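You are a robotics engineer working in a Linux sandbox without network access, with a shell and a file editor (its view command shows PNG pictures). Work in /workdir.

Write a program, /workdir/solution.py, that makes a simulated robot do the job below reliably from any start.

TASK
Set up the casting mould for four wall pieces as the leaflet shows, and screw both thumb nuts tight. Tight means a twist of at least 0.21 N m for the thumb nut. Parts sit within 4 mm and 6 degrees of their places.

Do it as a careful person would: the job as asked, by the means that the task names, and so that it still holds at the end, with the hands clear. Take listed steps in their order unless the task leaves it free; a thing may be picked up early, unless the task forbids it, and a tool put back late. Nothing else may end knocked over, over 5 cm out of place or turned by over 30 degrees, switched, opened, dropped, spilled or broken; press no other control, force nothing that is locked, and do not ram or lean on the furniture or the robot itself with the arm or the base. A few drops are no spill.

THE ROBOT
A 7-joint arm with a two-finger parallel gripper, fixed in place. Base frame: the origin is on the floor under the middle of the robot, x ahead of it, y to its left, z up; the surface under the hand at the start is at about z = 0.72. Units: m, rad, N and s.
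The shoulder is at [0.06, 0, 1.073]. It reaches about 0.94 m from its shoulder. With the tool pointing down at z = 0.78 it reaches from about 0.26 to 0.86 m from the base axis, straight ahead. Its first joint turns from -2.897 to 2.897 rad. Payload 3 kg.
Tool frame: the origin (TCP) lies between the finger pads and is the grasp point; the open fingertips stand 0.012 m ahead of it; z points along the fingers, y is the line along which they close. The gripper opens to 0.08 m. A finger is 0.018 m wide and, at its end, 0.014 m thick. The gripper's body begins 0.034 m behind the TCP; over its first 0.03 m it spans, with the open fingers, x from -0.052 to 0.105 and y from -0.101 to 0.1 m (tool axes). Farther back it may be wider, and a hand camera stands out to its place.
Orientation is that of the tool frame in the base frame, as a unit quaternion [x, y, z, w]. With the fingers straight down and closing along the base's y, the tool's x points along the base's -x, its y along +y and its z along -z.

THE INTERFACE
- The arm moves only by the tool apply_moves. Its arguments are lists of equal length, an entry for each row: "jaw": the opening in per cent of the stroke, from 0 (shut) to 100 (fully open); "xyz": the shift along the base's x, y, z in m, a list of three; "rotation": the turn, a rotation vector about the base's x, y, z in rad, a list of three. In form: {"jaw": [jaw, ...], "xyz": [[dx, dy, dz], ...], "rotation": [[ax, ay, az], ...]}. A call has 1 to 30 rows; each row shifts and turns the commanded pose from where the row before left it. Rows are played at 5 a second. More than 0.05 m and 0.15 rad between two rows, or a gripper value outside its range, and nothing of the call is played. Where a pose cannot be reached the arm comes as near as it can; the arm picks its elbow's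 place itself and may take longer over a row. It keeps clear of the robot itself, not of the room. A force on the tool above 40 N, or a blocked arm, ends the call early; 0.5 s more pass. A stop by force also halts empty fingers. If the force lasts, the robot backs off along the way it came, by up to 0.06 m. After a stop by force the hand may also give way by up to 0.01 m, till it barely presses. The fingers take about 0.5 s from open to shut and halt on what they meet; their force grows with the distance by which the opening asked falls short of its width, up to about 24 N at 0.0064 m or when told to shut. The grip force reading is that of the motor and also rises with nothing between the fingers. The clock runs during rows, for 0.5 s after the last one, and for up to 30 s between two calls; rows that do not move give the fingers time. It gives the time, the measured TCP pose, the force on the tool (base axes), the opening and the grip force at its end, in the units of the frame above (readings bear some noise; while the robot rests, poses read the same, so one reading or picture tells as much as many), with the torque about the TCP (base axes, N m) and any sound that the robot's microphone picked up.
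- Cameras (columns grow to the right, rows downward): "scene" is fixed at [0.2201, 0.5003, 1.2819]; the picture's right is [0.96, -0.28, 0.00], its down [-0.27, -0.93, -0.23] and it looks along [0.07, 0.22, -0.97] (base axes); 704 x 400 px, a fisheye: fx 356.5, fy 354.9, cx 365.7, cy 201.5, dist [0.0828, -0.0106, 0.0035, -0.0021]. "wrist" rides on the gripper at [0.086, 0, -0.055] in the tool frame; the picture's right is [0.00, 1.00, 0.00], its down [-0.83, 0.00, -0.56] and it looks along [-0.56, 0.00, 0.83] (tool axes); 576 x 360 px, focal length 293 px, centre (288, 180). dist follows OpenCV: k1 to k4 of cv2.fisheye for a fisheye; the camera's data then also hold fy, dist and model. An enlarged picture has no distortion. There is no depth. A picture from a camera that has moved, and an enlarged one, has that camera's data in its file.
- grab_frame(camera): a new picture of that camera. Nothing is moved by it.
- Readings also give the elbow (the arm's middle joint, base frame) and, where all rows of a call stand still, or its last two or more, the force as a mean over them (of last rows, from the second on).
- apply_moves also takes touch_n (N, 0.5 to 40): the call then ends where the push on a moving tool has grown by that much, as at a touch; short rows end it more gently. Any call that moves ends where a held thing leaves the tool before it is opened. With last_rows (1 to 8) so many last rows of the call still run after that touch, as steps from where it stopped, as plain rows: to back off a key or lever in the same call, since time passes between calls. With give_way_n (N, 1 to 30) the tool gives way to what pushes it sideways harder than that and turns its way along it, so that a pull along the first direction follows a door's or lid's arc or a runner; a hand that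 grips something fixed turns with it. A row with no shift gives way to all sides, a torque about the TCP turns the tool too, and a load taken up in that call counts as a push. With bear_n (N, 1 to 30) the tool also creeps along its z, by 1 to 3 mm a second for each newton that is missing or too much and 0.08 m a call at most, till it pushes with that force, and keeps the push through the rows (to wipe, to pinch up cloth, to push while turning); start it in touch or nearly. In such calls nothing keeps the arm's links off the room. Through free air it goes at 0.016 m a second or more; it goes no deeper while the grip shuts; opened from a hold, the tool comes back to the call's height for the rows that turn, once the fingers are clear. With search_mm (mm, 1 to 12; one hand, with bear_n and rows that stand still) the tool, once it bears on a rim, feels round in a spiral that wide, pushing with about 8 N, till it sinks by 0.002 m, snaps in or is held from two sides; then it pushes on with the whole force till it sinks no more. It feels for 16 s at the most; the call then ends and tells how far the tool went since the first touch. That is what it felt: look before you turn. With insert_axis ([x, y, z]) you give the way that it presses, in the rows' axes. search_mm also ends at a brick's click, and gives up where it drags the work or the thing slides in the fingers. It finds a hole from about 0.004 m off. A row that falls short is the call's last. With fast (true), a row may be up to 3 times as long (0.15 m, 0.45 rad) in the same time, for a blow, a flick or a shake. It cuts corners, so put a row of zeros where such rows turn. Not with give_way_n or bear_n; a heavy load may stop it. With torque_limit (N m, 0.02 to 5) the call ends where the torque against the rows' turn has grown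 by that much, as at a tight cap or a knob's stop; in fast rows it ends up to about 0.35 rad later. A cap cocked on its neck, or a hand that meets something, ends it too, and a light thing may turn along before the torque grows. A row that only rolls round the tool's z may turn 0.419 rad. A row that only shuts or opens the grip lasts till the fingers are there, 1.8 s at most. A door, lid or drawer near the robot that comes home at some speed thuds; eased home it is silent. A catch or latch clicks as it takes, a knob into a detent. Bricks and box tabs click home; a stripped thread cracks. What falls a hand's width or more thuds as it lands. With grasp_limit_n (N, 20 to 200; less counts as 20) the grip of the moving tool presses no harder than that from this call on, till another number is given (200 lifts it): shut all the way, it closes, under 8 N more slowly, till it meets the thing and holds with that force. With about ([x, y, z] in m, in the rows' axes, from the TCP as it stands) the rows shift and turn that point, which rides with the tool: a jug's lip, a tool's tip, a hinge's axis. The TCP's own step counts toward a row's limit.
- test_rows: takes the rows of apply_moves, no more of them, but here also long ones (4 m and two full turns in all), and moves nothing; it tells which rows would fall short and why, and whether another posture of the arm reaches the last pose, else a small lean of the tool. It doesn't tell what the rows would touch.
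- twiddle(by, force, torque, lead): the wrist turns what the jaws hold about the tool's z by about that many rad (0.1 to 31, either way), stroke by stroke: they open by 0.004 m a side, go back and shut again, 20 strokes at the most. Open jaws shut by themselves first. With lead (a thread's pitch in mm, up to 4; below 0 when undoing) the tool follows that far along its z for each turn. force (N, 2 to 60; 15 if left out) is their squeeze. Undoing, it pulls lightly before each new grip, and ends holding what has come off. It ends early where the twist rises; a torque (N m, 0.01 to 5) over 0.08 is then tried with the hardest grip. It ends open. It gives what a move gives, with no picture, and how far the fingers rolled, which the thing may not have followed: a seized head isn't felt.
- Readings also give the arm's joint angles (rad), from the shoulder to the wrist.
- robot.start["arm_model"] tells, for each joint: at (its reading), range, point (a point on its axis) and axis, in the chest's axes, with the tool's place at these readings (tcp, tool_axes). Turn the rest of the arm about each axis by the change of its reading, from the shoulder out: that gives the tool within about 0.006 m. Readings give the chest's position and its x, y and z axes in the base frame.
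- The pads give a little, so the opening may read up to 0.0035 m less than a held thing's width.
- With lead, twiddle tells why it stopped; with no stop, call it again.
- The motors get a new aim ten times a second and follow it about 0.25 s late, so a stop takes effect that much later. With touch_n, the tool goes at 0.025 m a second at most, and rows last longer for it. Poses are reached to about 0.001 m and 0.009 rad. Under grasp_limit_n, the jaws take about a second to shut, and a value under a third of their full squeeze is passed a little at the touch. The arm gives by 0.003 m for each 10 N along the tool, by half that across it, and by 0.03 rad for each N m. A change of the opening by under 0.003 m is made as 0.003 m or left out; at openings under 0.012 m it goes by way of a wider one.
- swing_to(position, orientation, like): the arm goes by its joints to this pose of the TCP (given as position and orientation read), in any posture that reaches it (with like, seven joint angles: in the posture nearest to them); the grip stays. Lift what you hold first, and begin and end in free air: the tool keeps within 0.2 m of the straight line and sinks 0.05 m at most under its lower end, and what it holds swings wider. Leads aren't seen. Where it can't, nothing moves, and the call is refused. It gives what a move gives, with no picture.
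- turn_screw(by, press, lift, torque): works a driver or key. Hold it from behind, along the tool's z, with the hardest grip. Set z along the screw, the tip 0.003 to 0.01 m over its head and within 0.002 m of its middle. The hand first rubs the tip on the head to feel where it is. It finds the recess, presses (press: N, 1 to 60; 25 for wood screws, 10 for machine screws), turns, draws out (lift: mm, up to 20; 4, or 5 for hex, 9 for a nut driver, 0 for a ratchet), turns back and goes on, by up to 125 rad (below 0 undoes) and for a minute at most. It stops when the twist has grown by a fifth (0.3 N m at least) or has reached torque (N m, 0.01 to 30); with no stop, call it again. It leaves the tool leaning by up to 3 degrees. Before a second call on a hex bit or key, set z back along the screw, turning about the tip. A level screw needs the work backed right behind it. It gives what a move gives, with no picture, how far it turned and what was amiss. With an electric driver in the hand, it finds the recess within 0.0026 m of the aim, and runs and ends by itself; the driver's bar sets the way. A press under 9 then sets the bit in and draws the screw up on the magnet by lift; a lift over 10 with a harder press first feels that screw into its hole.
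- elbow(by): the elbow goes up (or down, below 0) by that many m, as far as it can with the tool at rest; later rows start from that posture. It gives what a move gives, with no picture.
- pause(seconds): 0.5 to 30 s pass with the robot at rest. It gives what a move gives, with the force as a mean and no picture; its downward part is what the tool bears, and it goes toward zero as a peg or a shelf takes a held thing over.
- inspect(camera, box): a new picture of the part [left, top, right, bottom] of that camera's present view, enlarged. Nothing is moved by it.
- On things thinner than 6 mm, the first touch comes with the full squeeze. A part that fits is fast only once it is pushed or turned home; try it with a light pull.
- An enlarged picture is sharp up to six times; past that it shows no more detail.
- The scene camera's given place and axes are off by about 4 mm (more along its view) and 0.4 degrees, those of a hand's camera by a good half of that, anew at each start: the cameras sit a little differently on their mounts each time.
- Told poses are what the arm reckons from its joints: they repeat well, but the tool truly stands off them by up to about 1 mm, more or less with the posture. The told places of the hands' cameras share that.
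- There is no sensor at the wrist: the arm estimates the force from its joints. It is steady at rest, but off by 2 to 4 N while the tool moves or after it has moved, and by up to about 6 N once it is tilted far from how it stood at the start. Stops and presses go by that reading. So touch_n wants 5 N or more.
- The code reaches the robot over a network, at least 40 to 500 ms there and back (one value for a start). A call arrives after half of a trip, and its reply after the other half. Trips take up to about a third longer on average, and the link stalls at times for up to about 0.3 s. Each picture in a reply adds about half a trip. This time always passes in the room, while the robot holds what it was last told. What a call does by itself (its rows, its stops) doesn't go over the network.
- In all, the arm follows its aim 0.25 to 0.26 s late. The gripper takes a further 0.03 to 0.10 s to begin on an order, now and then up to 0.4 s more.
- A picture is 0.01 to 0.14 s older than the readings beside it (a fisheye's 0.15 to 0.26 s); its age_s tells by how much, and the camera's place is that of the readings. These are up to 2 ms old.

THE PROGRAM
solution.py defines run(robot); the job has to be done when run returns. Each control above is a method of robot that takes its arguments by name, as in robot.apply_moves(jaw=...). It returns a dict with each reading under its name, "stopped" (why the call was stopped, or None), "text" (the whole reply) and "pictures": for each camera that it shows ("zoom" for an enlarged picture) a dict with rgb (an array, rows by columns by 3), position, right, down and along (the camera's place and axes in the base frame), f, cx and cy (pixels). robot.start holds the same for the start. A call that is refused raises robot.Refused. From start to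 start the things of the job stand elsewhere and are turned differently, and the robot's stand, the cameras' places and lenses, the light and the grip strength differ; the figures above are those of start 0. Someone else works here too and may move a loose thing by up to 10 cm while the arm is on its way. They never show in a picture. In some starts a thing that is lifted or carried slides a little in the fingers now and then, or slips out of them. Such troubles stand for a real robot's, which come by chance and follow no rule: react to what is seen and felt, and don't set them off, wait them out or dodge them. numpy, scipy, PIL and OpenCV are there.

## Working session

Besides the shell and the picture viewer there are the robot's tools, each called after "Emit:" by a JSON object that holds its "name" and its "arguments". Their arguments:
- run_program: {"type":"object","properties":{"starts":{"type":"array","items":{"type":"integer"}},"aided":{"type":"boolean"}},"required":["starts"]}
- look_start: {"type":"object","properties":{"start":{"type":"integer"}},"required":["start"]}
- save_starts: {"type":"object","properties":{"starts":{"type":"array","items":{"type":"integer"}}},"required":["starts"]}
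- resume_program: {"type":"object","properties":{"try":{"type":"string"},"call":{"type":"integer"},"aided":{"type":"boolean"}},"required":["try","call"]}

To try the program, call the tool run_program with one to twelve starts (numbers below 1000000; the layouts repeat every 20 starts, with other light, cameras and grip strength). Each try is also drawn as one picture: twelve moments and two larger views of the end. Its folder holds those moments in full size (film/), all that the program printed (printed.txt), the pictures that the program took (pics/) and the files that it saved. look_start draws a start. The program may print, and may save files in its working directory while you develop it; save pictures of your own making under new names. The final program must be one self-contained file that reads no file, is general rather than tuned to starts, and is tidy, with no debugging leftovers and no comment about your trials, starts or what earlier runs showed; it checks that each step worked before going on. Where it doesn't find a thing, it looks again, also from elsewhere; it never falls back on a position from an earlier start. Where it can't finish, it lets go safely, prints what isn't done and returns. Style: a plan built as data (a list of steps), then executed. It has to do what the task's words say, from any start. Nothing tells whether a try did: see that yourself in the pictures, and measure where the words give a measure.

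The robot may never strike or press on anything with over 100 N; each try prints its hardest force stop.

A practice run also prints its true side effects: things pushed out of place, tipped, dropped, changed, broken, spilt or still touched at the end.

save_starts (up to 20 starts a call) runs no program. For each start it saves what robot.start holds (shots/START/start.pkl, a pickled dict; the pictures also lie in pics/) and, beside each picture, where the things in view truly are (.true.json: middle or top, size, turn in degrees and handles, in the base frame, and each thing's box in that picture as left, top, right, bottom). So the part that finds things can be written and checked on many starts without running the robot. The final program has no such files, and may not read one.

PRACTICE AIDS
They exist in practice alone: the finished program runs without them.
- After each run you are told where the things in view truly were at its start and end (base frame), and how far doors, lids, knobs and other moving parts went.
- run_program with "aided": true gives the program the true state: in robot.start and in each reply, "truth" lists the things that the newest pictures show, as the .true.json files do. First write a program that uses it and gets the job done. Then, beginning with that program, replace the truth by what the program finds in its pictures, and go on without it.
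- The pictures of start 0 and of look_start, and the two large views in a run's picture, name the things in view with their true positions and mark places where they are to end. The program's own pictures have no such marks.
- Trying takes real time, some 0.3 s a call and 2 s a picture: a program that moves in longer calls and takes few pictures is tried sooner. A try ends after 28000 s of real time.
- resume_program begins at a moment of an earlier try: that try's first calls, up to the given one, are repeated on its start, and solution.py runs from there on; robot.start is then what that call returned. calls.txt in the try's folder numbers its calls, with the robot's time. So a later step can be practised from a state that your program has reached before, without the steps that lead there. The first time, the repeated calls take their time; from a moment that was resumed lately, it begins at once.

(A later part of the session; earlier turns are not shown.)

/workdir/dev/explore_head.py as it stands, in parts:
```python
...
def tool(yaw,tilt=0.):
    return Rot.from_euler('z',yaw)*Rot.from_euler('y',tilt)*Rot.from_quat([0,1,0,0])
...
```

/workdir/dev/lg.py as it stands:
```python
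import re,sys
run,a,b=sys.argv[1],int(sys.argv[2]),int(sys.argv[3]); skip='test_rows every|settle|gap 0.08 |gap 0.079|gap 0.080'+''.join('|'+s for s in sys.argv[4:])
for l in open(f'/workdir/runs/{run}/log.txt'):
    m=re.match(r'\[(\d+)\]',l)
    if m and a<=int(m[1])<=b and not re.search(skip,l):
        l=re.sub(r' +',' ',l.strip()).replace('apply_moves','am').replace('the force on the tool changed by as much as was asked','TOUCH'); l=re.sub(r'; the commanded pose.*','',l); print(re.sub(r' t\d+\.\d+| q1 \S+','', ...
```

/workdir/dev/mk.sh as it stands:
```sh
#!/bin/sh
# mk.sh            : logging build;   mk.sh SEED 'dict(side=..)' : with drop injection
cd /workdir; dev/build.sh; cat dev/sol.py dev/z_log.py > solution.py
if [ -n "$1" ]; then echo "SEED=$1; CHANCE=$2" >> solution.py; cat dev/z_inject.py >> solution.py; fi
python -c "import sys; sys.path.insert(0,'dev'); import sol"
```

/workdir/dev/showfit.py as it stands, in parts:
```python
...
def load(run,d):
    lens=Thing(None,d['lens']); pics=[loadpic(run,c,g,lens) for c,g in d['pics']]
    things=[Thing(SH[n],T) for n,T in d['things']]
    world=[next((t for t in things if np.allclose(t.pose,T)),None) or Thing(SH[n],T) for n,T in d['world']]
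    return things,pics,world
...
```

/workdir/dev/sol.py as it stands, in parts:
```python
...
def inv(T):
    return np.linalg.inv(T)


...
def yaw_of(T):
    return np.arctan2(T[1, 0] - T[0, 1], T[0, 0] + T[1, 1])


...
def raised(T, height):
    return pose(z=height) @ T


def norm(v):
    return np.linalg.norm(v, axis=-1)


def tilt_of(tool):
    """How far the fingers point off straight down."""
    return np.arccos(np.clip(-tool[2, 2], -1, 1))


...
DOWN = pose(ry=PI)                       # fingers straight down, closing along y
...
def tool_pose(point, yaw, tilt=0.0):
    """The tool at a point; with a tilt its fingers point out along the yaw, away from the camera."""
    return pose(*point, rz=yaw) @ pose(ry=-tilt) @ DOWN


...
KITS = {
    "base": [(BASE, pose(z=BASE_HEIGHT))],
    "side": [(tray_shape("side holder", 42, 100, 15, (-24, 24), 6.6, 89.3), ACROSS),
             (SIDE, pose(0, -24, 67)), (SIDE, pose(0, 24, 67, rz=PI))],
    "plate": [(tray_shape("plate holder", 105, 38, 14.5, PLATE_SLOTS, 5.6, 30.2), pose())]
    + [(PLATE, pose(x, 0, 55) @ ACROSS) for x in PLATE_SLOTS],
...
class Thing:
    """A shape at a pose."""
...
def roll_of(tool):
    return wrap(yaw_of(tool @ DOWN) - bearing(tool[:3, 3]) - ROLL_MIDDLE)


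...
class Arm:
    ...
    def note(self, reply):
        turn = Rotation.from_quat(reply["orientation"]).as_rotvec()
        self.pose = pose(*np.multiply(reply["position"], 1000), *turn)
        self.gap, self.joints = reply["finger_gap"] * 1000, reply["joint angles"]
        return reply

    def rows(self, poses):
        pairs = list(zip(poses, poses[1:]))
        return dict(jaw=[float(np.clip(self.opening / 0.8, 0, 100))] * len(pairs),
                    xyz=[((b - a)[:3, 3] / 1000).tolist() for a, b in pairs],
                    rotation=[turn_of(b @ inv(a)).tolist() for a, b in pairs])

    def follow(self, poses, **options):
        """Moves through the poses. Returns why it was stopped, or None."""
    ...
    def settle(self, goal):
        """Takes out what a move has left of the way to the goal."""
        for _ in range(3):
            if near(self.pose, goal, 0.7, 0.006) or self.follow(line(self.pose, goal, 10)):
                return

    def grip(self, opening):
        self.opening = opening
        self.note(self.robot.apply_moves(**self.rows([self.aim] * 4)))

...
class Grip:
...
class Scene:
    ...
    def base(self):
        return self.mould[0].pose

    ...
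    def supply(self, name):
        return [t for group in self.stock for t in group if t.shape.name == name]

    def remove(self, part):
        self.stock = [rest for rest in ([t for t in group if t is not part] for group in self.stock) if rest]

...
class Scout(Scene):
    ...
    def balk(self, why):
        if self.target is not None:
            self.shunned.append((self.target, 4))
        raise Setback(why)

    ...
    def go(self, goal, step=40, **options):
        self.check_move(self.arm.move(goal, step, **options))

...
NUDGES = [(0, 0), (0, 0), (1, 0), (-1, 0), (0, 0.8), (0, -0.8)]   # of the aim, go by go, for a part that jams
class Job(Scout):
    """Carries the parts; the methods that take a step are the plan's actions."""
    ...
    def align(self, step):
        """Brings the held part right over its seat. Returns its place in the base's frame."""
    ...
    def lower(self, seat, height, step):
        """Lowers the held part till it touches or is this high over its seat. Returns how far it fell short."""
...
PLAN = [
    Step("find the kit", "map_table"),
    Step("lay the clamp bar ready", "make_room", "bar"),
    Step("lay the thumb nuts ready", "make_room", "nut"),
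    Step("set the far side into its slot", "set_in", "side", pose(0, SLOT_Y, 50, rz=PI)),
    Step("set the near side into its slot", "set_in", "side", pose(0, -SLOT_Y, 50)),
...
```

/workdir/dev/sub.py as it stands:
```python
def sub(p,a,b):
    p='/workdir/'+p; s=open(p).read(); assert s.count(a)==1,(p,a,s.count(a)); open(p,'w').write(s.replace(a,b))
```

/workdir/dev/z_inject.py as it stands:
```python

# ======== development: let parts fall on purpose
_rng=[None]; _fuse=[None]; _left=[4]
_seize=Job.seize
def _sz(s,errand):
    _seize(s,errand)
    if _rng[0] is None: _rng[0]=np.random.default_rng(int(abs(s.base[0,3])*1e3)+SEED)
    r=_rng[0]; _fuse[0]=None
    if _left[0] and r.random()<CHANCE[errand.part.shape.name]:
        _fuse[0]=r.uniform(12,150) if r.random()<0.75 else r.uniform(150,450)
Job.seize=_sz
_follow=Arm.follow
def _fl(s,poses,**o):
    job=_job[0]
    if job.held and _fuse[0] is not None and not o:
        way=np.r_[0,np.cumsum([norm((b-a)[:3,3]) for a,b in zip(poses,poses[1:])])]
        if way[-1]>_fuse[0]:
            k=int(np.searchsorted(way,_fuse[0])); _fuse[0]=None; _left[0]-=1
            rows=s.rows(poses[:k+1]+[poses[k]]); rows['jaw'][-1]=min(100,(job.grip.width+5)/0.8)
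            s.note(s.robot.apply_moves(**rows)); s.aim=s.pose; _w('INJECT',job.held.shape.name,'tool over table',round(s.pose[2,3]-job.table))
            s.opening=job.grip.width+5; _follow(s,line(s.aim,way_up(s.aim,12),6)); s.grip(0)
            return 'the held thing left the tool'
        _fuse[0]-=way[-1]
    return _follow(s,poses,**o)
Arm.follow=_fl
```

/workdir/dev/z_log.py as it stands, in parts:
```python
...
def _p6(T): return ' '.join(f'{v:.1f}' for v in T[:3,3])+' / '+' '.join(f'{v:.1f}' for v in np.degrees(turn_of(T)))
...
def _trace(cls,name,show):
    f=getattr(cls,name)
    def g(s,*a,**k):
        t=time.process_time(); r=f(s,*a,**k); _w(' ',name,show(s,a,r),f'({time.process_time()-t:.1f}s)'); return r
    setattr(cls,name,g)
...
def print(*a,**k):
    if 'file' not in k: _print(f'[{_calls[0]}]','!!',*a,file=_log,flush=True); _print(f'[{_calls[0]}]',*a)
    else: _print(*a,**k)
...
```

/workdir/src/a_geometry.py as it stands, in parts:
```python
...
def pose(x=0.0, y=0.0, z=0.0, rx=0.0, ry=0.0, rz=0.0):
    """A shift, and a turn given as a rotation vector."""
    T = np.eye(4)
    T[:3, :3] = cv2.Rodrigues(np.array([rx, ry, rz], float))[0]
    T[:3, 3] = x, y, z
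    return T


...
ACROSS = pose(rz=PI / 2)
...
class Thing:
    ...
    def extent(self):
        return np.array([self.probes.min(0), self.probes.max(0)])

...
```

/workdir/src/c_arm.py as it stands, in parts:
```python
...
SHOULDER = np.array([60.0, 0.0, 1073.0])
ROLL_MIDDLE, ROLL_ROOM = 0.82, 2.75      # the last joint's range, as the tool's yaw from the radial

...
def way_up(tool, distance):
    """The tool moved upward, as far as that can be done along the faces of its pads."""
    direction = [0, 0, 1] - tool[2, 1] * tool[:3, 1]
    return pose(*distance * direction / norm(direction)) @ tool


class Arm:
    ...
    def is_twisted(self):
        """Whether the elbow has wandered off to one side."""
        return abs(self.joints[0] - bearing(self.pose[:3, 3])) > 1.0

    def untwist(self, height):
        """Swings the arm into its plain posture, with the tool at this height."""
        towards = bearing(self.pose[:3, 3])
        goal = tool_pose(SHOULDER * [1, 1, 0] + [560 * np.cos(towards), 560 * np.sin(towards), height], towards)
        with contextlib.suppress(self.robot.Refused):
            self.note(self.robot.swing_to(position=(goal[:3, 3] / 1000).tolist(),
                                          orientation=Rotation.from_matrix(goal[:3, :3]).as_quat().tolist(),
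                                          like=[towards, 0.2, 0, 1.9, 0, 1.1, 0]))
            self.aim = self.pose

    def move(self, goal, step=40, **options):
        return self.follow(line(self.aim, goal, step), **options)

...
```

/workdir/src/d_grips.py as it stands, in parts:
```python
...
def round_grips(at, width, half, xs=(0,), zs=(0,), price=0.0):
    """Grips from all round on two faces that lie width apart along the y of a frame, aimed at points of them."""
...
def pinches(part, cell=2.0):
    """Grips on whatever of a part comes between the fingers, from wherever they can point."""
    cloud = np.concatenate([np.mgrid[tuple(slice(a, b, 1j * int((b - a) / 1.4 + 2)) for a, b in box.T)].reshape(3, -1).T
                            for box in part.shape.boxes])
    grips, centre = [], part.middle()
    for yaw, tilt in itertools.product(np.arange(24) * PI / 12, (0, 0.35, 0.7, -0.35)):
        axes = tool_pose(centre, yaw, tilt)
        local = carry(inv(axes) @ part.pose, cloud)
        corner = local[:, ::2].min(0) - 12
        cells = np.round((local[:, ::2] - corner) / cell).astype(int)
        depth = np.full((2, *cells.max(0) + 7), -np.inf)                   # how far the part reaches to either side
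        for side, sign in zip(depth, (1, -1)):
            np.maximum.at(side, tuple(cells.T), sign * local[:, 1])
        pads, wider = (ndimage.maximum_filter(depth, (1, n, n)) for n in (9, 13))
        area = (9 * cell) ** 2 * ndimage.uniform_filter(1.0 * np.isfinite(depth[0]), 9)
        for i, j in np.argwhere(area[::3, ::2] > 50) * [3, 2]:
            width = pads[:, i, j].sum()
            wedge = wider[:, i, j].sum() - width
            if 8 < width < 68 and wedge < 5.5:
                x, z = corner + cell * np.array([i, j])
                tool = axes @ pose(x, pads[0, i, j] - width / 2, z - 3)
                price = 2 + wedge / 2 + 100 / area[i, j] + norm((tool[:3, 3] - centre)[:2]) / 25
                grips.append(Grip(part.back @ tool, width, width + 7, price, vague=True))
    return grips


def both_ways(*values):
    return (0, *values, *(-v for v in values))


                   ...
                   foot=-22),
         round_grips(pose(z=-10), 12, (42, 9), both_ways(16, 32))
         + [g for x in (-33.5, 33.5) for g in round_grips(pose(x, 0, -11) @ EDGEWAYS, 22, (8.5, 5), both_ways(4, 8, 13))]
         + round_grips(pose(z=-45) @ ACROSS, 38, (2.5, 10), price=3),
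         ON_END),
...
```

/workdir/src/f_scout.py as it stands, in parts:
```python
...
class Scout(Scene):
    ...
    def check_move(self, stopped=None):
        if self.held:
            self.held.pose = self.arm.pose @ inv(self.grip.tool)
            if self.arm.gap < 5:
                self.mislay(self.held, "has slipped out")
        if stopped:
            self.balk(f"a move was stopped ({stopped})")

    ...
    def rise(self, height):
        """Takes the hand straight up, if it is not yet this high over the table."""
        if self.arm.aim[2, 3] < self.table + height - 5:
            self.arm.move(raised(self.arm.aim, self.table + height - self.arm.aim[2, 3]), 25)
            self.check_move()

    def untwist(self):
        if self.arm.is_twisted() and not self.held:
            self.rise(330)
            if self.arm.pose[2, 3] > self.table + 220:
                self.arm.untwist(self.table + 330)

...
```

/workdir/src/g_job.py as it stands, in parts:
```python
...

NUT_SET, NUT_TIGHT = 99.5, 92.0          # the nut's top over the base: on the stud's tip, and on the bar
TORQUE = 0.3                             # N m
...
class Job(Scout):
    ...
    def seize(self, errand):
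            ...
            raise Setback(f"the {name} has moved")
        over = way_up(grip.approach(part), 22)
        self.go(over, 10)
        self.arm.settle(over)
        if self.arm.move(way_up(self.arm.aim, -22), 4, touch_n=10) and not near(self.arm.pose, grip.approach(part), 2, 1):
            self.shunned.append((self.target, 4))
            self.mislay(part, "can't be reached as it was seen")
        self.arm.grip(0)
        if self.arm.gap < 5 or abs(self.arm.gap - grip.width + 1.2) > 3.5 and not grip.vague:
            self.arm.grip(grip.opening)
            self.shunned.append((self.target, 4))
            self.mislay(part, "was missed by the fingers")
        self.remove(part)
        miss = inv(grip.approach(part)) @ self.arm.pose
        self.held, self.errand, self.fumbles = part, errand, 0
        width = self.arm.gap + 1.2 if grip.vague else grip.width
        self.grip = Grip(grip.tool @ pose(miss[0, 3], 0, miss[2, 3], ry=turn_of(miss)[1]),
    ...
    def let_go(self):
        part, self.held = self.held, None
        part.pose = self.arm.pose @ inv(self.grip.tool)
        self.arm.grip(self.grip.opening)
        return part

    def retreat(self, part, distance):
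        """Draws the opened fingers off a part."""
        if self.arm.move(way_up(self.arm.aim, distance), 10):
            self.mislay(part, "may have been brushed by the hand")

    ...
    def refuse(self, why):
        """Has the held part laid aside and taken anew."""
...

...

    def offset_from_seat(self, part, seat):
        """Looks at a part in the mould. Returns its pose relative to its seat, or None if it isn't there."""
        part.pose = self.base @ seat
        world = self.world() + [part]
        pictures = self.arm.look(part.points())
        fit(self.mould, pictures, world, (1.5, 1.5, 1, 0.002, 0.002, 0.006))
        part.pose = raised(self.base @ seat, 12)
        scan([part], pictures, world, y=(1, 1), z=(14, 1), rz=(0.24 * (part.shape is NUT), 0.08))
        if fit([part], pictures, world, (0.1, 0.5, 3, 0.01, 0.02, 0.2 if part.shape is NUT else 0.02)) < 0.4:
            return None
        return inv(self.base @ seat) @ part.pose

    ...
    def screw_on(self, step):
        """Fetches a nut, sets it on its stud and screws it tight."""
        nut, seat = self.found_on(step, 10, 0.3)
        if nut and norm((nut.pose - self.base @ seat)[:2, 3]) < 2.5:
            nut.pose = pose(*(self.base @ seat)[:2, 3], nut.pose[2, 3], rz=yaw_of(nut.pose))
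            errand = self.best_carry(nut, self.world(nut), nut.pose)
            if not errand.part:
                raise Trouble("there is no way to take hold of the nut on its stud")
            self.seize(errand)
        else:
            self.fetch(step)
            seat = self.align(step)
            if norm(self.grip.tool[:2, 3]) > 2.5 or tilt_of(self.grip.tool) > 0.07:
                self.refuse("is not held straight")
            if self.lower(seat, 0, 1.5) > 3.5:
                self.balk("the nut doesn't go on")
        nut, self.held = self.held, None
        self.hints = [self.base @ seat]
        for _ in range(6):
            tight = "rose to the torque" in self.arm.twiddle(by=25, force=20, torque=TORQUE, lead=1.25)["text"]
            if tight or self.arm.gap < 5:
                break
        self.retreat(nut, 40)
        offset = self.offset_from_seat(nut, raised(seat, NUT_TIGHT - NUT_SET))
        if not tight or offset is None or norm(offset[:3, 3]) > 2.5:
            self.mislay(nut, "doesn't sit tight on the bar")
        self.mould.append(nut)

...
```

```bash
cd /workdir/dev && cat > e.py <<'E'
from sub import sub
G='src/a_geometry.py'; C='src/c_arm.py'; D='src/d_grips.py'; S='src/e_scene.py'; F='src/f_scout.py'; J='src/g_job.py'
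sub(D,'''round_grips(pose(z=-10), 12, (42, 9), both_ways(16, 32))''','''round_grips(pose(z=-10), 12, (42, 9), both_ways(16, 32, 44), (0, -6))''')
sub(D,'''round_grips(pose(z=-45) @ ACROSS, 38, (2.5, 10), price=3),''','''round_grips(pose(z=-45), 4.6, (16, 10), price=3),''')
sub(D,'''                            for box in part.shape.boxes])''','''                            for box in part.shape.boxes if np.ptp(box, axis=0).min() > 1])''')
sub(C,'''ROLL_MIDDLE, ROLL_ROOM''','''EMPTY = 2.0                              # fingers that are nearer than this hold nothing
ROLL_MIDDLE, ROLL_ROOM''')
sub(F,'if self.arm.gap < 5:','if self.arm.gap < EMPTY:')
sub(J,'if self.arm.gap < 5 or abs','if self.arm.gap < EMPTY or abs')
sub(J,'if tight or self.arm.gap < 5:','if tight or self.arm.gap < 25:')
sub(J,'''        """Draws the opened fingers off a part."""
        if self.arm.move(way_up(self.arm.aim, distance), 10):''','''        """Draws the opened fingers off a part, and at least over its top."""
        distance = max(distance, part.extent[1, 2] + 25 - self.arm.pose[2, 3])
        if self.arm.move(way_up(self.arm.aim, distance), 10):''')
sub(F,'''        if self.arm.is_twisted() and not self.held:
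            self.rise(330)
            if self.arm.pose[2, 3] > self.table + 220:
                self.arm.untwist(self.table + 330)''','''        if self.arm.is_twisted():
            hang = self.held.shape.radius if self.held else 0
            self.rise(330 + hang)
            if self.arm.pose[2, 3] > self.table + 220 + hang:
                self.arm.untwist(self.table + 330 + hang)
                self.check_move()''')
sub(C,'[560 * np.cos(towards), 560 * np.sin(towards), height]','[520 * np.cos(towards), 520 * np.sin(towards), height]')
E
python e.py; ./build.sh; python lg.py 021_start100 316 326 'fit feel'; grep -n "settle" ../runs/021_start100/log.txt | grep "\[32[0-3]\]"
```

```text
[316] am 4 {'touch_n': 12} [0.337, 0.5399, 0.8561] F [-1.8, 0.6, 3.0] gap 0.0283
[318] feel nut True grip 1.1 0.1 -2.1 / 0.2 -0.4 30.6 (0.8s)
[318] fit align base 13 0.89 at 409.7 466.8 740.2 / -0.1 0.3 -44.9 d 0.1 0.3 -0.5 / -0.1 -0.1 0.2
[319] am 3 [0.3369, 0.5412, 0.8477] F [-3.1, 1.2, 1.9] gap 0.0283
[320] am 2 [0.3363, 0.5416, 0.8485] F [-4.3, 1.7, 3.1] gap 0.0283
[321] am 2 [0.3373, 0.5411, 0.8482] F [-4.7, 1.3, 2.1] gap 0.0283
[322] am 2 [0.3366, 0.5416, 0.8469] F [-4.7, 0.4, 2.0] gap 0.0283
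[323] am 7 {'touch_n': 10} [0.3361, 0.5414, 0.84] F [-4.3, -0.8, 6.1] gap 0.0283
[323] lower height 0 short 2.0 (0.0s)
[324] twiddle 0 {'by': 25, 'force': 20, 'torque': 0.3, 'lead': 1.25} [0.3367, 0.5397, 0.8366] F [-3.6, 0.1, 1.0] gap 0.0444 fingers rolled: 18.85 | strokes: 7
[325] twiddle 0 {'by': 25, 'force': 20, 'torque': 0.3, 'lead': 1.25} [0.3365, 0.5399, 0.8335] F [-3.0, 2.8, 2.4] gap 0.0444 fingers rolled: 15.533 | strokes: 6
[326] twiddle 0 {'by': 25, 'force': 20, 'torque': 0.3, 'lead': 1.25} [0.3364, 0.54, 0.833] F [-3.0, 0.4, 2.2] gap 0.0447 fingers rolled: 4.346 | strokes: 4 | stopped: the twist at the wrist rose to the torque asked for
444:[322]   settle -0.4 -0.0 1.1 / -0.3 -0.1 -0.3 (0.0s)
```

```bash
cd /workdir/dev && cat > z_resume.py <<'E'

# ======== development: take up the state of an earlier try
SH={s.name:s for k in KITS.values() for s,p in k}
def resumed(robot,name,call):
    run='/workdir/runs/'+name; job=Job(robot); _job[0]=job
    d=[h for h in pickle.load(open(run+'/hunts.pkl','rb')) if h['call']<=call][-1]; th=lambda L:[Thing(SH[n],T) for n,T in L]
    job.table=d['table']; job.mould=th(d['mould']); job.stock=[th(g) for g in d['stock']]
    job.scenery=[Thing(k[0],T) for k,(n,T) in zip(KITS['leaflet'],d['scenery'])]; job.clutter=d['clutter']; job.area=d['area']; job.arm.lens.pose=d['lens']
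    return job,[f for f in pickle.load(open(run+'/fits.pkl','rb')) if f['call']<=call]
E
cat > x_nut.py <<'E'
def _run(robot):
    job,F=resumed(robot,'021_start100',319); arm=job.arm; arm.opening=0
    f=[f for f in F if f['who']=='feel'][-1]; nut=min(job.supply('nut'),key=lambda t:norm(t.pose[:3,3]-[f for f in F if f['who']=='pinpoint'][-1]['things'][0][1][:3,3]))
    job.remove(nut); job.held=nut; job.grip=Grip(tool_pose((1,0,-2),0.53),31,37)
    step=PLAN[-3]; start_yaw=arm.pose
    def turn(by,**o):
        c=(arm.pose@inv(job.grip.tool))[:3,3]; n=int(abs(by)/0.14)+1
        P=[pose(*c)@pose(rz=by*k/n)@pose(*-c)@arm.aim for k in range(n+1)]
        r=arm.note(robot.apply_moves(**arm.rows(P),**o)); arm.aim=arm.pose; return r
    def pull():
        z=arm.pose[2,3]; arm.move(raised(arm.pose,4),2); return arm.pose[2,3]-z
    for off in [(0,0),(0.8,0),(-0.8,0),(0,0.8),(0,-0.8),(1.6,0),(-1.6,0),(0,1.6),(0,-1.6),(2.4,0),(-2.4,0),(0,2.4),(0,-2.4),(0,0)]:
        NUDGES[0]=off; seat=job.align(step); e=lambda:inv(job.base@seat)@arm.pose@inv(job.grip.tool); rel=lambda:np.round(seat[:3,:3]@e()[:3,3],1)
        a=rel(); job.lower(seat,-1,1.5); b=rel()
        r=turn(-2.4,bear_n=5); c=rel(); up=pull()
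        print(off,'over',a,'down',b,'turned',c,r['stopped'],r['wrist_force'],'rise',round(up,1),'gap',round(arm.gap,1))
        if up<2.5:
            arm.move(raised(arm.pose,-1),2); turn(3.2); up=pull(); print('   undone, rise',round(up,1))
            if up<2.5: turn(1); up=pull(); print('   undone more, rise',round(up,1))
        arm.move(raised(arm.pose,12),4)
E
cat sol.py z_log.py z_resume.py x_nut.py > ../solution.py
```

```text
(no output)
```

Emit:
{"name": "resume_program", "arguments": {"try": "021_start100", "call": 319}}

```text
start 100: the program crashed; ended at 721 s after 56 calls; force stops 2, the hardest at 40 N; side effects: none; picture: runs/022_start100/film.png
truly, at the start (base frame, m): mould side middle [0.256, 0.699, 0.756], turned -37.0 degrees; mould side middle [0.285, 0.738, 0.756], turned 143.0 degrees; mould plate middle [0.063, 0.638, 0.75], turned -40.0 degrees; mould plate middle [0.096, 0.609, 0.75], turned -40.0 degrees; mould plate middle [0.13, 0.581, 0.75], turned -40.0 degrees; mould plate middle [0.164, 0.553, 0.75], turned -40.0 degrees; mould plate middle [0.197, 0.524, 0.75], turned -40.0 degrees; wire cage middle [0.598, 0.309, 0.758], turned -42.0 degrees; wire cage middle [0.633, 0.277, 0.758], turned -42.0 degrees; wire cage middle [0.669, 0.245, 0.758], turned -42.0 degrees; wire cage middle [0.705, 0.212, 0.758], turned -42.0 degrees; clamp bar middle [0.374, 0.259, 0.726], turned -53.0 degrees; thumb nut middle [0.503, 0.281, 0.728], turned 119.0 degrees; thumb nut middle [0.333, 0.398, 0.728], turned 161.0 degrees; orange wall segment middle [0.659, -0.019, 0.766], turned -49.0 degrees; blue wall segment middle [0.723, 0.044, 0.766], turned -41.0 degrees
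truly, at the end (base frame, m): mould side middle [0.432, 0.488, 0.759], turned 135.0 degrees; mould side middle [0.388, 0.445, 0.759], turned -45.0 degrees; mould plate middle [0.36, 0.518, 0.765], turned -45.0 degrees; mould plate middle [0.385, 0.492, 0.765], turned -45.0 degrees; wire cage middle [0.398, 0.48, 0.774], turned -45.0 degrees; wire cage middle [0.373, 0.505, 0.774], turned -45.0 degrees; clamp bar middle [0.411, 0.467, 0.81], turned -45.0 degrees; thumb nut middle [0.337, 0.54, 0.832], turned 101.0 degrees; thumb nut middle [0.333, 0.398, 0.728], turned 161.0 degrees; side holder middle [0.271, 0.718, 0.727], turned -37.0 degrees; plate holder middle [0.13, 0.581, 0.727], turned -40.0 degrees; leaflet middle [0.632, 0.507, 0.853], turned -45.0 degrees; small wall piece middle [0.028, 0.778, 0.736], turned -44.0 degrees; cage holder middle [0.651, 0.261, 0.746], turned -42.0 degrees
[11] (0, 0) over [ 0.2  0.2 10.6] down [-0.4 -0.5  1.7] turned [-0.5  0.5  1.4] None [0.0, 4.5, 3.4] rise 0.0 gap 28.3
[14]    undone, rise 2.4
[16]    undone more, rise 3.4
[32] (0.8, 0) over [0.2 0.5 9.6] down [-0.3 -0.5  1.1] turned [-0.5  0.1  0.7] None [-0.5, 5.2, 3.4] rise 0.0 gap 28.3
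[35]    undone, rise 2.4
[37]    undone more, rise 3.1
[49] (-0.8, 0) over [-1.1  0.5 10. ] down [-0.6  0.1  1.7] turned [0.3 0.2 2. ] None [-4.1, -2.0, 6.6] rise 1.9 gap 28.2
[52]    undone, rise 2.4
[54]    undone more, rise 0.4
Traceback (most recent call last):
  File "solution.py", line 1913, in run
    try: _run(_Robot(robot))
         ~~~~^^^^^^^^^^^^^^^
  File "solution.py", line 1937, in _run
    NUDGES[0]=off; seat=job.align(step); e=lambda:inv(job.base@seat)@arm.pose@inv(job.grip.tool); rel=lambda:np.round(seat[:3,:3]@e()[:3,3],1)
                        ~~~~~~~~~^^^^^^
  File "solution.py", line 1656, in align
    self.travel(goal)
    ~~~~~~~~~~~^^^^^^
  File "solution.py", line 1282, in travel
    self.check_move(self.arm.follow(over + over[-1:] + free))
    ~~~~~~~~~~~~~~~^^^^^^^^^^^^^^^^^^^^^^^^^^^^^^^^^^^^^^^^^^
  File "solution.py", line 1241, in check_move
    self.mislay(self.held, "has slipped out")
    ~~~~~~~~~~~^^^^^^^^^^^^^^^^^^^^^^^^^^^^^^
  File "solution.py", line 1235, in mislay
    raise Setback(f"the {part.shape.name} {why}")
<run_path>.Setback: the nut has slipped out
```

```bash
cd /workdir/dev; python lg.py 022_start100 5 16 'fit '; echo ...; python lg.py 022_start100 44 56 'fit '
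```

```text
[5] am 3 [0.3368, 0.541, 0.8479] F [-4.0, 1.7, 1.2] gap 0.0283
[6] am 2 [0.3359, 0.5403, 0.8476] F [-3.3, 1.4, 1.5] gap 0.0283
[7] am 2 [0.3369, 0.5409, 0.8487] F [-4.0, 1.7, 0.8] gap 0.0283
[8] am 9 {'touch_n': 10} [0.3359, 0.5406, 0.8406] F [-1.9, 1.7, -1.0] gap 0.0283 stops so far: 1, the hardest at 40 N | stopped in row 8: the force on the tool passed its limit at 40 N (the readings are from after the stop)
[9] am 4 {'touch_n': 10} [0.336, 0.5408, 0.8398] F [-3.3, -1.6, 6.0] gap 0.0283 stops so far: 1, the hardest at 40 N
[9] lower height -1 short 2.7 (0.0s)
[10] am 18 {'bear_n': 5} [0.3369, 0.5398, 0.8395] F [0.0, 4.5, 3.4] gap 0.0283 stops so far: 1, the hardest at 40 N
[11] am 4 [0.3369, 0.5398, 0.8395] F [1.2, 8.0, -5.6] gap 0.0283 stops so far: 1, the hardest at 40 N
[11] !! (0, 0) over [ 0.2 0.2 10.6] down [-0.4 -0.5 1.7] turned [-0.5 0.5 1.4] None [0.0, 4.5, 3.4] rise 0.0 gap 28.3
[12] am 3 [0.3369, 0.5398, 0.8395] F [-0.5, 5.1, 3.1] gap 0.0283 stops so far: 1, the hardest at 40 N
[13] am 23 [0.3354, 0.5405, 0.8399] F [-1.5, 1.1, 6.1] gap 0.0283 stops so far: 1, the hardest at 40 N
[14] am 4 [0.335, 0.5403, 0.8423] F [-2.6, 2.0, 1.6] gap 0.0283 stops so far: 1, the hardest at 40 N
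[14] !! undone, rise 2.4
[15] am 8 [0.3352, 0.5399, 0.8424] F [-1.7, 0.4, 0.6] gap 0.0283 stops so far: 1, the hardest at 40 N
[16] am 4 [0.3351, 0.5398, 0.8458] F [-1.5, 0.8, 0.5] gap 0.0283 stops so far: 1, the hardest at 40 N
[16] !! undone more, rise 3.4
...
[45] feel nut True grip 1.9 0.9 0.2 / 0.9 -3.6 34.2 (0.5s)
[46] am 2 [0.3358, 0.5435, 0.8504] F [-1.4, 0.8, 0.7] gap 0.0283 stops so far: 1, the hardest at 40 N
[47] am 9 {'touch_n': 10} [0.3358, 0.5428, 0.8421] F [-3.3, -2.2, 6.4] gap 0.0282 stops so far: 1, the hardest at 40 N
[47] lower height -1 short 2.7 (0.0s)
[48] am 18 {'bear_n': 5} [0.3385, 0.539, 0.8424] F [-4.1, -2.0, 6.6] gap 0.0282 stops so far: 1, the hardest at 40 N
[49] am 4 [0.3377, 0.5399, 0.8443] F [-4.9, -0.2, 2.2] gap 0.0282 stops so far: 1, the hardest at 40 N
[49] !! (-0.8, 0) over [-1.1 0.5 10. ] down [-0.6 0.1 1.7] turned [0.3 0.2 2. ] None [-4.1, -2.0, 6.6] rise 1.9 gap 28.2
[50] am 3 [0.3375, 0.5396, 0.8422] F [-1.8, 1.0, 2.9] gap 0.0283 stops so far: 1, the hardest at 40 N
[51] am 23 [0.3237, 0.5461, 0.8426] F [-17.2, 6.7, 1.2] gap 0.0279 stops so far: 1, the hardest at 40 N
[52] am 4 [0.3242, 0.5457, 0.845] F [-15.7, 6.4, -1.3] gap 0.0249 stops so far: 1, the hardest at 40 N
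[52] !! undone, rise 2.4
[53] am 8 [0.325, 0.5334, 0.845] F [-23.8, -21.9, 5.2] gap 0.0249 stops so far: 1, the hardest at 40 N
[54] am 4 [0.325, 0.5333, 0.8454] F [-21.5, -18.4, -3.0] gap 0.0249 stops so far: 1, the hardest at 40 N
[54] !! undone more, rise 0.4
[55] am 4 [0.3164, 0.5318, 0.8459] F [-17.5, -7.4, 3.3] gap 0.0 stops so far: 2, the hardest at 40 N | stopped in row 2: the force on the tool passed its limit at 40 N (the readings are from after the stop)
[56] am 24 [0.3438, 0.543, 0.8699] F [-1.2, 0.0, 2.6] gap 0.0 stops so far: 2, the hardest at 40 N
[56] CRASH Traceback (most recent call last):
[56] real 122.44213509559631 cpu 5.704046399
```

```bash
cd /workdir/dev && cat > x_nut.py <<'E'
def _run(robot):
    job,F=resumed(robot,'021_start100',319); arm=job.arm; arm.opening=0
    nut=min(job.supply('nut'),key=lambda t:norm(t.pose[:3,3]-[f for f in F if f['who']=='pinpoint'][-1]['things'][0][1][:3,3]))
    job.remove(nut); job.held=nut; job.grip=Grip(tool_pose((1,0,-2),0.53),31,37)
    step=PLAN[-3]
    def turn(by,**o):
        c=(arm.pose@inv(job.grip.tool))[:3,3]; n=int(abs(by)/0.14)+1
        P=[pose(*c)@pose(rz=by*k/n)@pose(*-c)@arm.aim for k in range(n+1)]
        r=arm.note(robot.apply_moves(**arm.rows(P),**o)); arm.aim=arm.pose; return r
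    def pull(d=4):
        z=arm.pose[2,3]; arm.move(raised(arm.aim,d),2); return arm.pose[2,3]-z
    for off in [(2.4,0),(-2.4,0),(0,2.4),(0,-2.4),(1.6,0),(-1.6,0),(0,1.6),(0,-1.6),(0.8,0),(-0.8,0),(0,0.8),(0,-0.8),(0,0)]:
        NUDGES[0]=off; seat=job.align(step); e=lambda:inv(job.base@seat)@arm.pose@inv(job.grip.tool); rel=lambda:np.round(seat[:3,:3]@e()[:3,3],1)
        job.lower(seat,1,1.5); b=rel()
        r=turn(-2.4,bear_n=5,torque_limit=0.15); c=rel(); up=pull()
        print(off,'grip',_p6(job.grip.tool@DOWN),'down',b,'turned',c,r['stopped'] and r['stopped'][:50],'rise',round(up,1))
        if up<1:
            arm.move(raised(arm.aim,-2),2); turn(3.0); up=pull(); print('   undone, rise',round(up,1))
            if up<1: turn(1); up=pull(2); print('   undone more, rise',round(up,1))
        arm.move(raised(arm.aim,12),4,touch_n=10)
E
cat sol.py z_log.py z_resume.py x_nut.py > ../solution.py
```

```text
(no output)
```

Emit:
{"name": "resume_program", "arguments": {"try": "021_start100", "call": 319}}

```text
start 100: the program ran to its end; ended at 939 s after 175 calls; force stops 0; side effects: mould nut0 is still touched; picture: runs/023_start100/film.png
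truly, at the start (base frame, m): mould side middle [0.256, 0.699, 0.756], turned -37.0 degrees; mould side middle [0.285, 0.738, 0.756], turned 143.0 degrees; mould plate middle [0.063, 0.638, 0.75], turned -40.0 degrees; mould plate middle [0.096, 0.609, 0.75], turned -40.0 degrees; mould plate middle [0.13, 0.581, 0.75], turned -40.0 degrees; mould plate middle [0.164, 0.553, 0.75], turned -40.0 degrees; mould plate middle [0.197, 0.524, 0.75], turned -40.0 degrees; wire cage middle [0.598, 0.309, 0.758], turned -42.0 degrees; wire cage middle [0.633, 0.277, 0.758], turned -42.0 degrees; wire cage middle [0.669, 0.245, 0.758], turned -42.0 degrees; wire cage middle [0.705, 0.212, 0.758], turned -42.0 degrees; clamp bar middle [0.374, 0.259, 0.726], turned -53.0 degrees; thumb nut middle [0.503, 0.281, 0.728], turned 119.0 degrees; thumb nut middle [0.333, 0.398, 0.728], turned 161.0 degrees; orange wall segment middle [0.659, -0.019, 0.766], turned -49.0 degrees; blue wall segment middle [0.723, 0.044, 0.766], turned -41.0 degrees
truly, at the end (base frame, m): mould side middle [0.432, 0.488, 0.759], turned 135.0 degrees; mould side middle [0.388, 0.445, 0.759], turned -45.0 degrees; mould plate middle [0.36, 0.518, 0.765], turned -45.0 degrees; mould plate middle [0.385, 0.492, 0.765], turned -45.0 degrees; wire cage middle [0.449, 0.429, 0.774], turned -45.0 degrees; wire cage middle [0.423, 0.454, 0.774], turned -45.0 degrees; wire cage middle [0.398, 0.48, 0.774], turned -45.0 degrees; wire cage middle [0.373, 0.505, 0.774], turned -45.0 degrees; clamp bar middle [0.411, 0.467, 0.81], turned -45.0 degrees; thumb nut middle [0.336, 0.54, 0.849], turned -28.0 degrees; side holder middle [0.271, 0.718, 0.727], turned -37.0 degrees; plate holder middle [0.13,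 0.581, 0.727], turned -40.0 degrees; leaflet middle [0.632, 0.507, 0.853], turned -45.0 degrees; small wall piece middle [0.028, 0.778, 0.736], turned -44.0 degrees; cage holder middle [0.651, 0.261, 0.746], turned -42.0 degrees
[9] (2.4, 0) grip 1.0 0.1 -2.0 / 0.1 -0.3 31.0 down [2.3 0.1 2.3] turned [ 3.  -0.1  2.3] None rise 2.7
[19] (-2.4, 0) grip 1.1 0.2 -2.1 / 0.2 -0.4 31.7 down [-2.2  0.7  2.4] turned [0.7 0.7 1.2] None rise 0.0
[22]    undone, rise 3.8
[34] (0, 2.4) grip 2.4 1.2 -1.1 / 0.5 -0.4 33.5 down [-0.5  2.9  2.2] turned [-0.2  2.6  2.1] None rise 2.9
[49] (0, -2.4) grip 2.4 1.2 -1.2 / 0.6 -0.6 35.2 down [ 0.8 -1.1  1.7] turned [-1.9 -0.2  1.2] None rise 0.0
[52]    undone, rise 3.8
[66] (1.6, 0) grip 1.8 0.6 -0.1 / 0.9 -0.6 36.4 down [1.8 0.1 2. ] turned [-1.3 -0.1  0. ] None rise 0.0
[69]    undone, rise 3.6
[78] (-1.6, 0) grip 1.4 0.4 -0.0 / 1.2 -0.5 36.7 down [-1.3 -0.2  2.4] turned [-0.6  0.7  2.1] stopped in row 8: the torque grew by the amount as rise 4.1
[92] (0, 1.6) grip 3.7 2.2 -0.4 / -1.5 6.7 37.0 down [-0.4  1.9  2.1] turned [0.7 0.7 0.4] None rise 0.0
[95]    undone, rise 4.7
[104] (0, -1.6) grip 4.7 3.0 -0.1 / -1.6 7.1 36.9 down [ 0.3 -0.8  1.2] turned [-1.  -0.2  0.6] None rise 0.0
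[107]    undone, rise 3.8
[117] (0.8, 0) grip 4.3 2.7 0.2 / -1.4 7.2 36.9 down [ 0.7 -0.6  1.1] turned [-1.4 -0.   0.5] None rise 0.0
[120]    undone, rise 4.3
[132] (-0.8, 0) grip 3.7 2.3 0.4 / -1.3 7.2 37.2 down [-1.3  0.4  2.1] turned [-1.7  0.7  2.3] None rise 2.6
[147] (0, 0.8) grip 5.9 3.9 0.4 / -0.9 2.9 36.8 down [-0.7 -0.3  1.5] turned [-0.2  0.4  1. ] None rise 0.0
[150]    undone, rise 3.9
[159] (0, -0.8) grip 6.4 4.4 1.0 / -0.7 2.6 37.2 down [ 0.2 -0.7  1.4] turned [-0.8 -0.3  0.7] None rise 0.0
[162]    undone, rise 3.9
[171] (0, 0) grip 6.3 4.3 1.3 / -0.6 2.9 37.5 down [-0.1 -0.5  1.9] turned [-0.3 -0.5  1.1] stopped in row 4: the torque grew by the amount as rise 0.0
[174]    undone, rise 4.1
```

```bash
cd /workdir/dev && cat > e.py <<'E'
from sub import sub
J='src/g_job.py'
sub(J,'''    def offset_from_seat(self''','''    def start_thread(self):
        """Turns the held nut on the stud's tip under a light push. Tells whether it then holds against a pull."""
        axis, angle = pose(*self.held.pose[:3, 3]), np.clip(roll_of(self.arm.aim) + 2.6, 0.5, 2.4)
        self.arm.follow([axis @ pose(rz=-a) @ inv(axis) @ self.arm.aim for a in np.linspace(0, angle, 18)],
                        bear_n=5, torque_limit=0.2)
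        before = self.arm.pose
        self.go(raised(self.arm.aim, 4), 2)
        return (self.arm.pose - before)[2, 3] < 1.2

    def offset_from_seat(self''')
sub(J,'''            if norm(self.grip.tool[:2, 3]) > 2.5 or tilt_of(self.grip.tool) > 0.07:
                self.refuse("is not held straight")
            if self.lower(seat, 0, 1.5) > 3.5:
                self.balk("the nut doesn't go on")
        nut, self.held = self.held, None
''','''            if norm(self.grip.tool[:2, 3]) > 4 or tilt_of(self.grip.tool) > 0.12:
                self.refuse("is not held straight")
            if self.lower(seat, 0, 1.5) > 3 or not self.start_thread():
                self.balk("the nut doesn't catch on its stud")
        nut = self.let_go()
        stud = np.r_[(self.base @ seat)[:2, 3], nut.pose[2, 3] - 1.5]
        self.arm.settle(tool_pose(stud, yaw_of(self.arm.pose @ DOWN)))
''')
sub(J,'NUT_SET, NUT_TIGHT = 99.5, 92.0 ','NUT_SET, NUT_TIGHT = 100.5, 92.0')
E
python e.py; grep -n "NUT_SET, NUT" ../src/g_job.py; sed -n '/def screw_on/,/def withdraw/p' ../src/g_job.py; cat >> z_log.py <<'E'
_trace(Job,'start_thread',lambda s,a,r:f'{r}')
E
./mk.sh 2 'dict(side=.3,plate=.12,cage=.25,bar=.3,nut=.25)'
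```

```text
5:NUT_SET, NUT_TIGHT = 100.5, 92.0         # the nut's top over the base: on the stud's tip, and on the bar
    def screw_on(self, step):
        """Fetches a nut, sets it on its stud and screws it tight."""
        nut, seat = self.found_on(step, 10, 0.3)
        if nut and norm((nut.pose - self.base @ seat)[:2, 3]) < 2.5:
            nut.pose = pose(*(self.base @ seat)[:2, 3], nut.pose[2, 3], rz=yaw_of(nut.pose))
            errand = self.best_carry(nut, self.world(nut), nut.pose)
            if not errand.part:
                raise Trouble("there is no way to take hold of the nut on its stud")
            self.seize(errand)
        else:
            self.fetch(step)
            seat = self.align(step)
            if norm(self.grip.tool[:2, 3]) > 4 or tilt_of(self.grip.tool) > 0.12:
                self.refuse("is not held straight")
            if self.lower(seat, 0, 1.5) > 3 or not self.start_thread():
                self.balk("the nut doesn't catch on its stud")
        nut = self.let_go()
        stud = np.r_[(self.base @ seat)[:2, 3], nut.pose[2, 3] - 1.5]
        self.arm.settle(tool_pose(stud, yaw_of(self.arm.pose @ DOWN)))
        self.hints = [self.base @ seat]
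        for _ in range(6):
            tight = "rose to the torque" in self.arm.twiddle(by=25, force=20, torque=TORQUE, lead=1.25)["text"]
            if tight or self.arm.gap < 25:
                break
        self.retreat(nut, 40)
        offset = self.offset_from_seat(nut, raised(seat, NUT_TIGHT - NUT_SET))
        if not tight or offset is None or norm(offset[:3, 3]) > 2.5:
            self.mislay(nut, "doesn't sit tight on the bar")
        self.mould.append(nut)

    def withdraw(self, step):
```

```bash
cd /workdir; wc -l solution.py src/*; tail -30 solution.py; cat dev/mk.sh dev/build.sh; ls runs* | tail -20
```

```text
  1953 solution.py
   342 src/a_geometry.py
   362 src/b_vision.py
   142 src/c_arm.py
   155 src/d_grips.py
   204 src/e_scene.py
   271 src/f_scout.py
   384 src/g_job.py
  3813 total
    try: _run(_Robot(robot))
    except Exception: _w('CRASH',traceback.format_exc()); raise
    finally: pickle.dump(_dumps,open('fits.pkl','wb')); pickle.dump(_hunts,open('hunts.pkl','wb')); _w('real',time.time()-t,'cpu',time.process_time())
_trace(Job,'start_thread',lambda s,a,r:f'{r}')
SEED=2; CHANCE=dict(side=.3,plate=.12,cage=.25,bar=.3,nut=.25)

# ======== development: let parts fall on purpose
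_rng=[None]; _fuse=[None]; _left=[4]
_seize=Job.seize
def _sz(s,errand):
    _seize(s,errand)
    if _rng[0] is None: _rng[0]=np.random.default_rng(int(abs(s.base[0,3])*1e3)+SEED)
    r=_rng[0]; _fuse[0]=None
    if _left[0] and r.random()<CHANCE[errand.part.shape.name]:
        _fuse[0]=r.uniform(12,150) if r.random()<0.75 else r.uniform(150,450)
Job.seize=_sz
_follow=Arm.follow
def _fl(s,poses,**o):
    job=_job[0]
    if job.held and _fuse[0] is not None and not o:
        way=np.r_[0,np.cumsum([norm((b-a)[:3,3]) for a,b in zip(poses,poses[1:])])]
        if way[-1]>_fuse[0]:
            k=int(np.searchsorted(way,_fuse[0])); _fuse[0]=None; _left[0]-=1
            rows=s.rows(poses[:k+1]+[poses[k]]); rows['jaw'][-1]=min(100,(job.grip.width+5)/0.8)
            s.note(s.robot.apply_moves(**rows)); s.aim=s.pose; _w('INJECT',job.held.shape.name,'tool over table',round(s.pose[2,3]-job.table))
            s.opening=job.grip.width+5; _follow(s,line(s.aim,way_up(s.aim,12),6)); s.grip(0)
            return 'the held thing left the tool'
        _fuse[0]-=way[-1]
    return _follow(s,poses,**o)
Arm.follow=_fl
#!/bin/sh
# mk.sh            : logging build;   mk.sh SEED 'dict(side=..)' : with drop injection
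cd /workdir; dev/build.sh; cat dev/sol.py dev/z_log.py > solution.py
if [ -n "$1" ]; then echo "SEED=$1; CHANCE=$2" >> solution.py; cat dev/z_inject.py >> solution.py; fi
python -c "import sys; sys.path.insert(0,'dev'); import sol"
#!/bin/sh
cd /workdir; cat src/[a-y]_*.py > ${1:-dev/sol.py}
019_start5
019_start9
020_start13
020_start16
020_start18
020_start7
021_start100
021_start101
021_start102
021_start103
021_start104
021_start105
021_start106
021_start107
021_start108
021_start109
021_start110
021_start111
022_start100
023_start100
```

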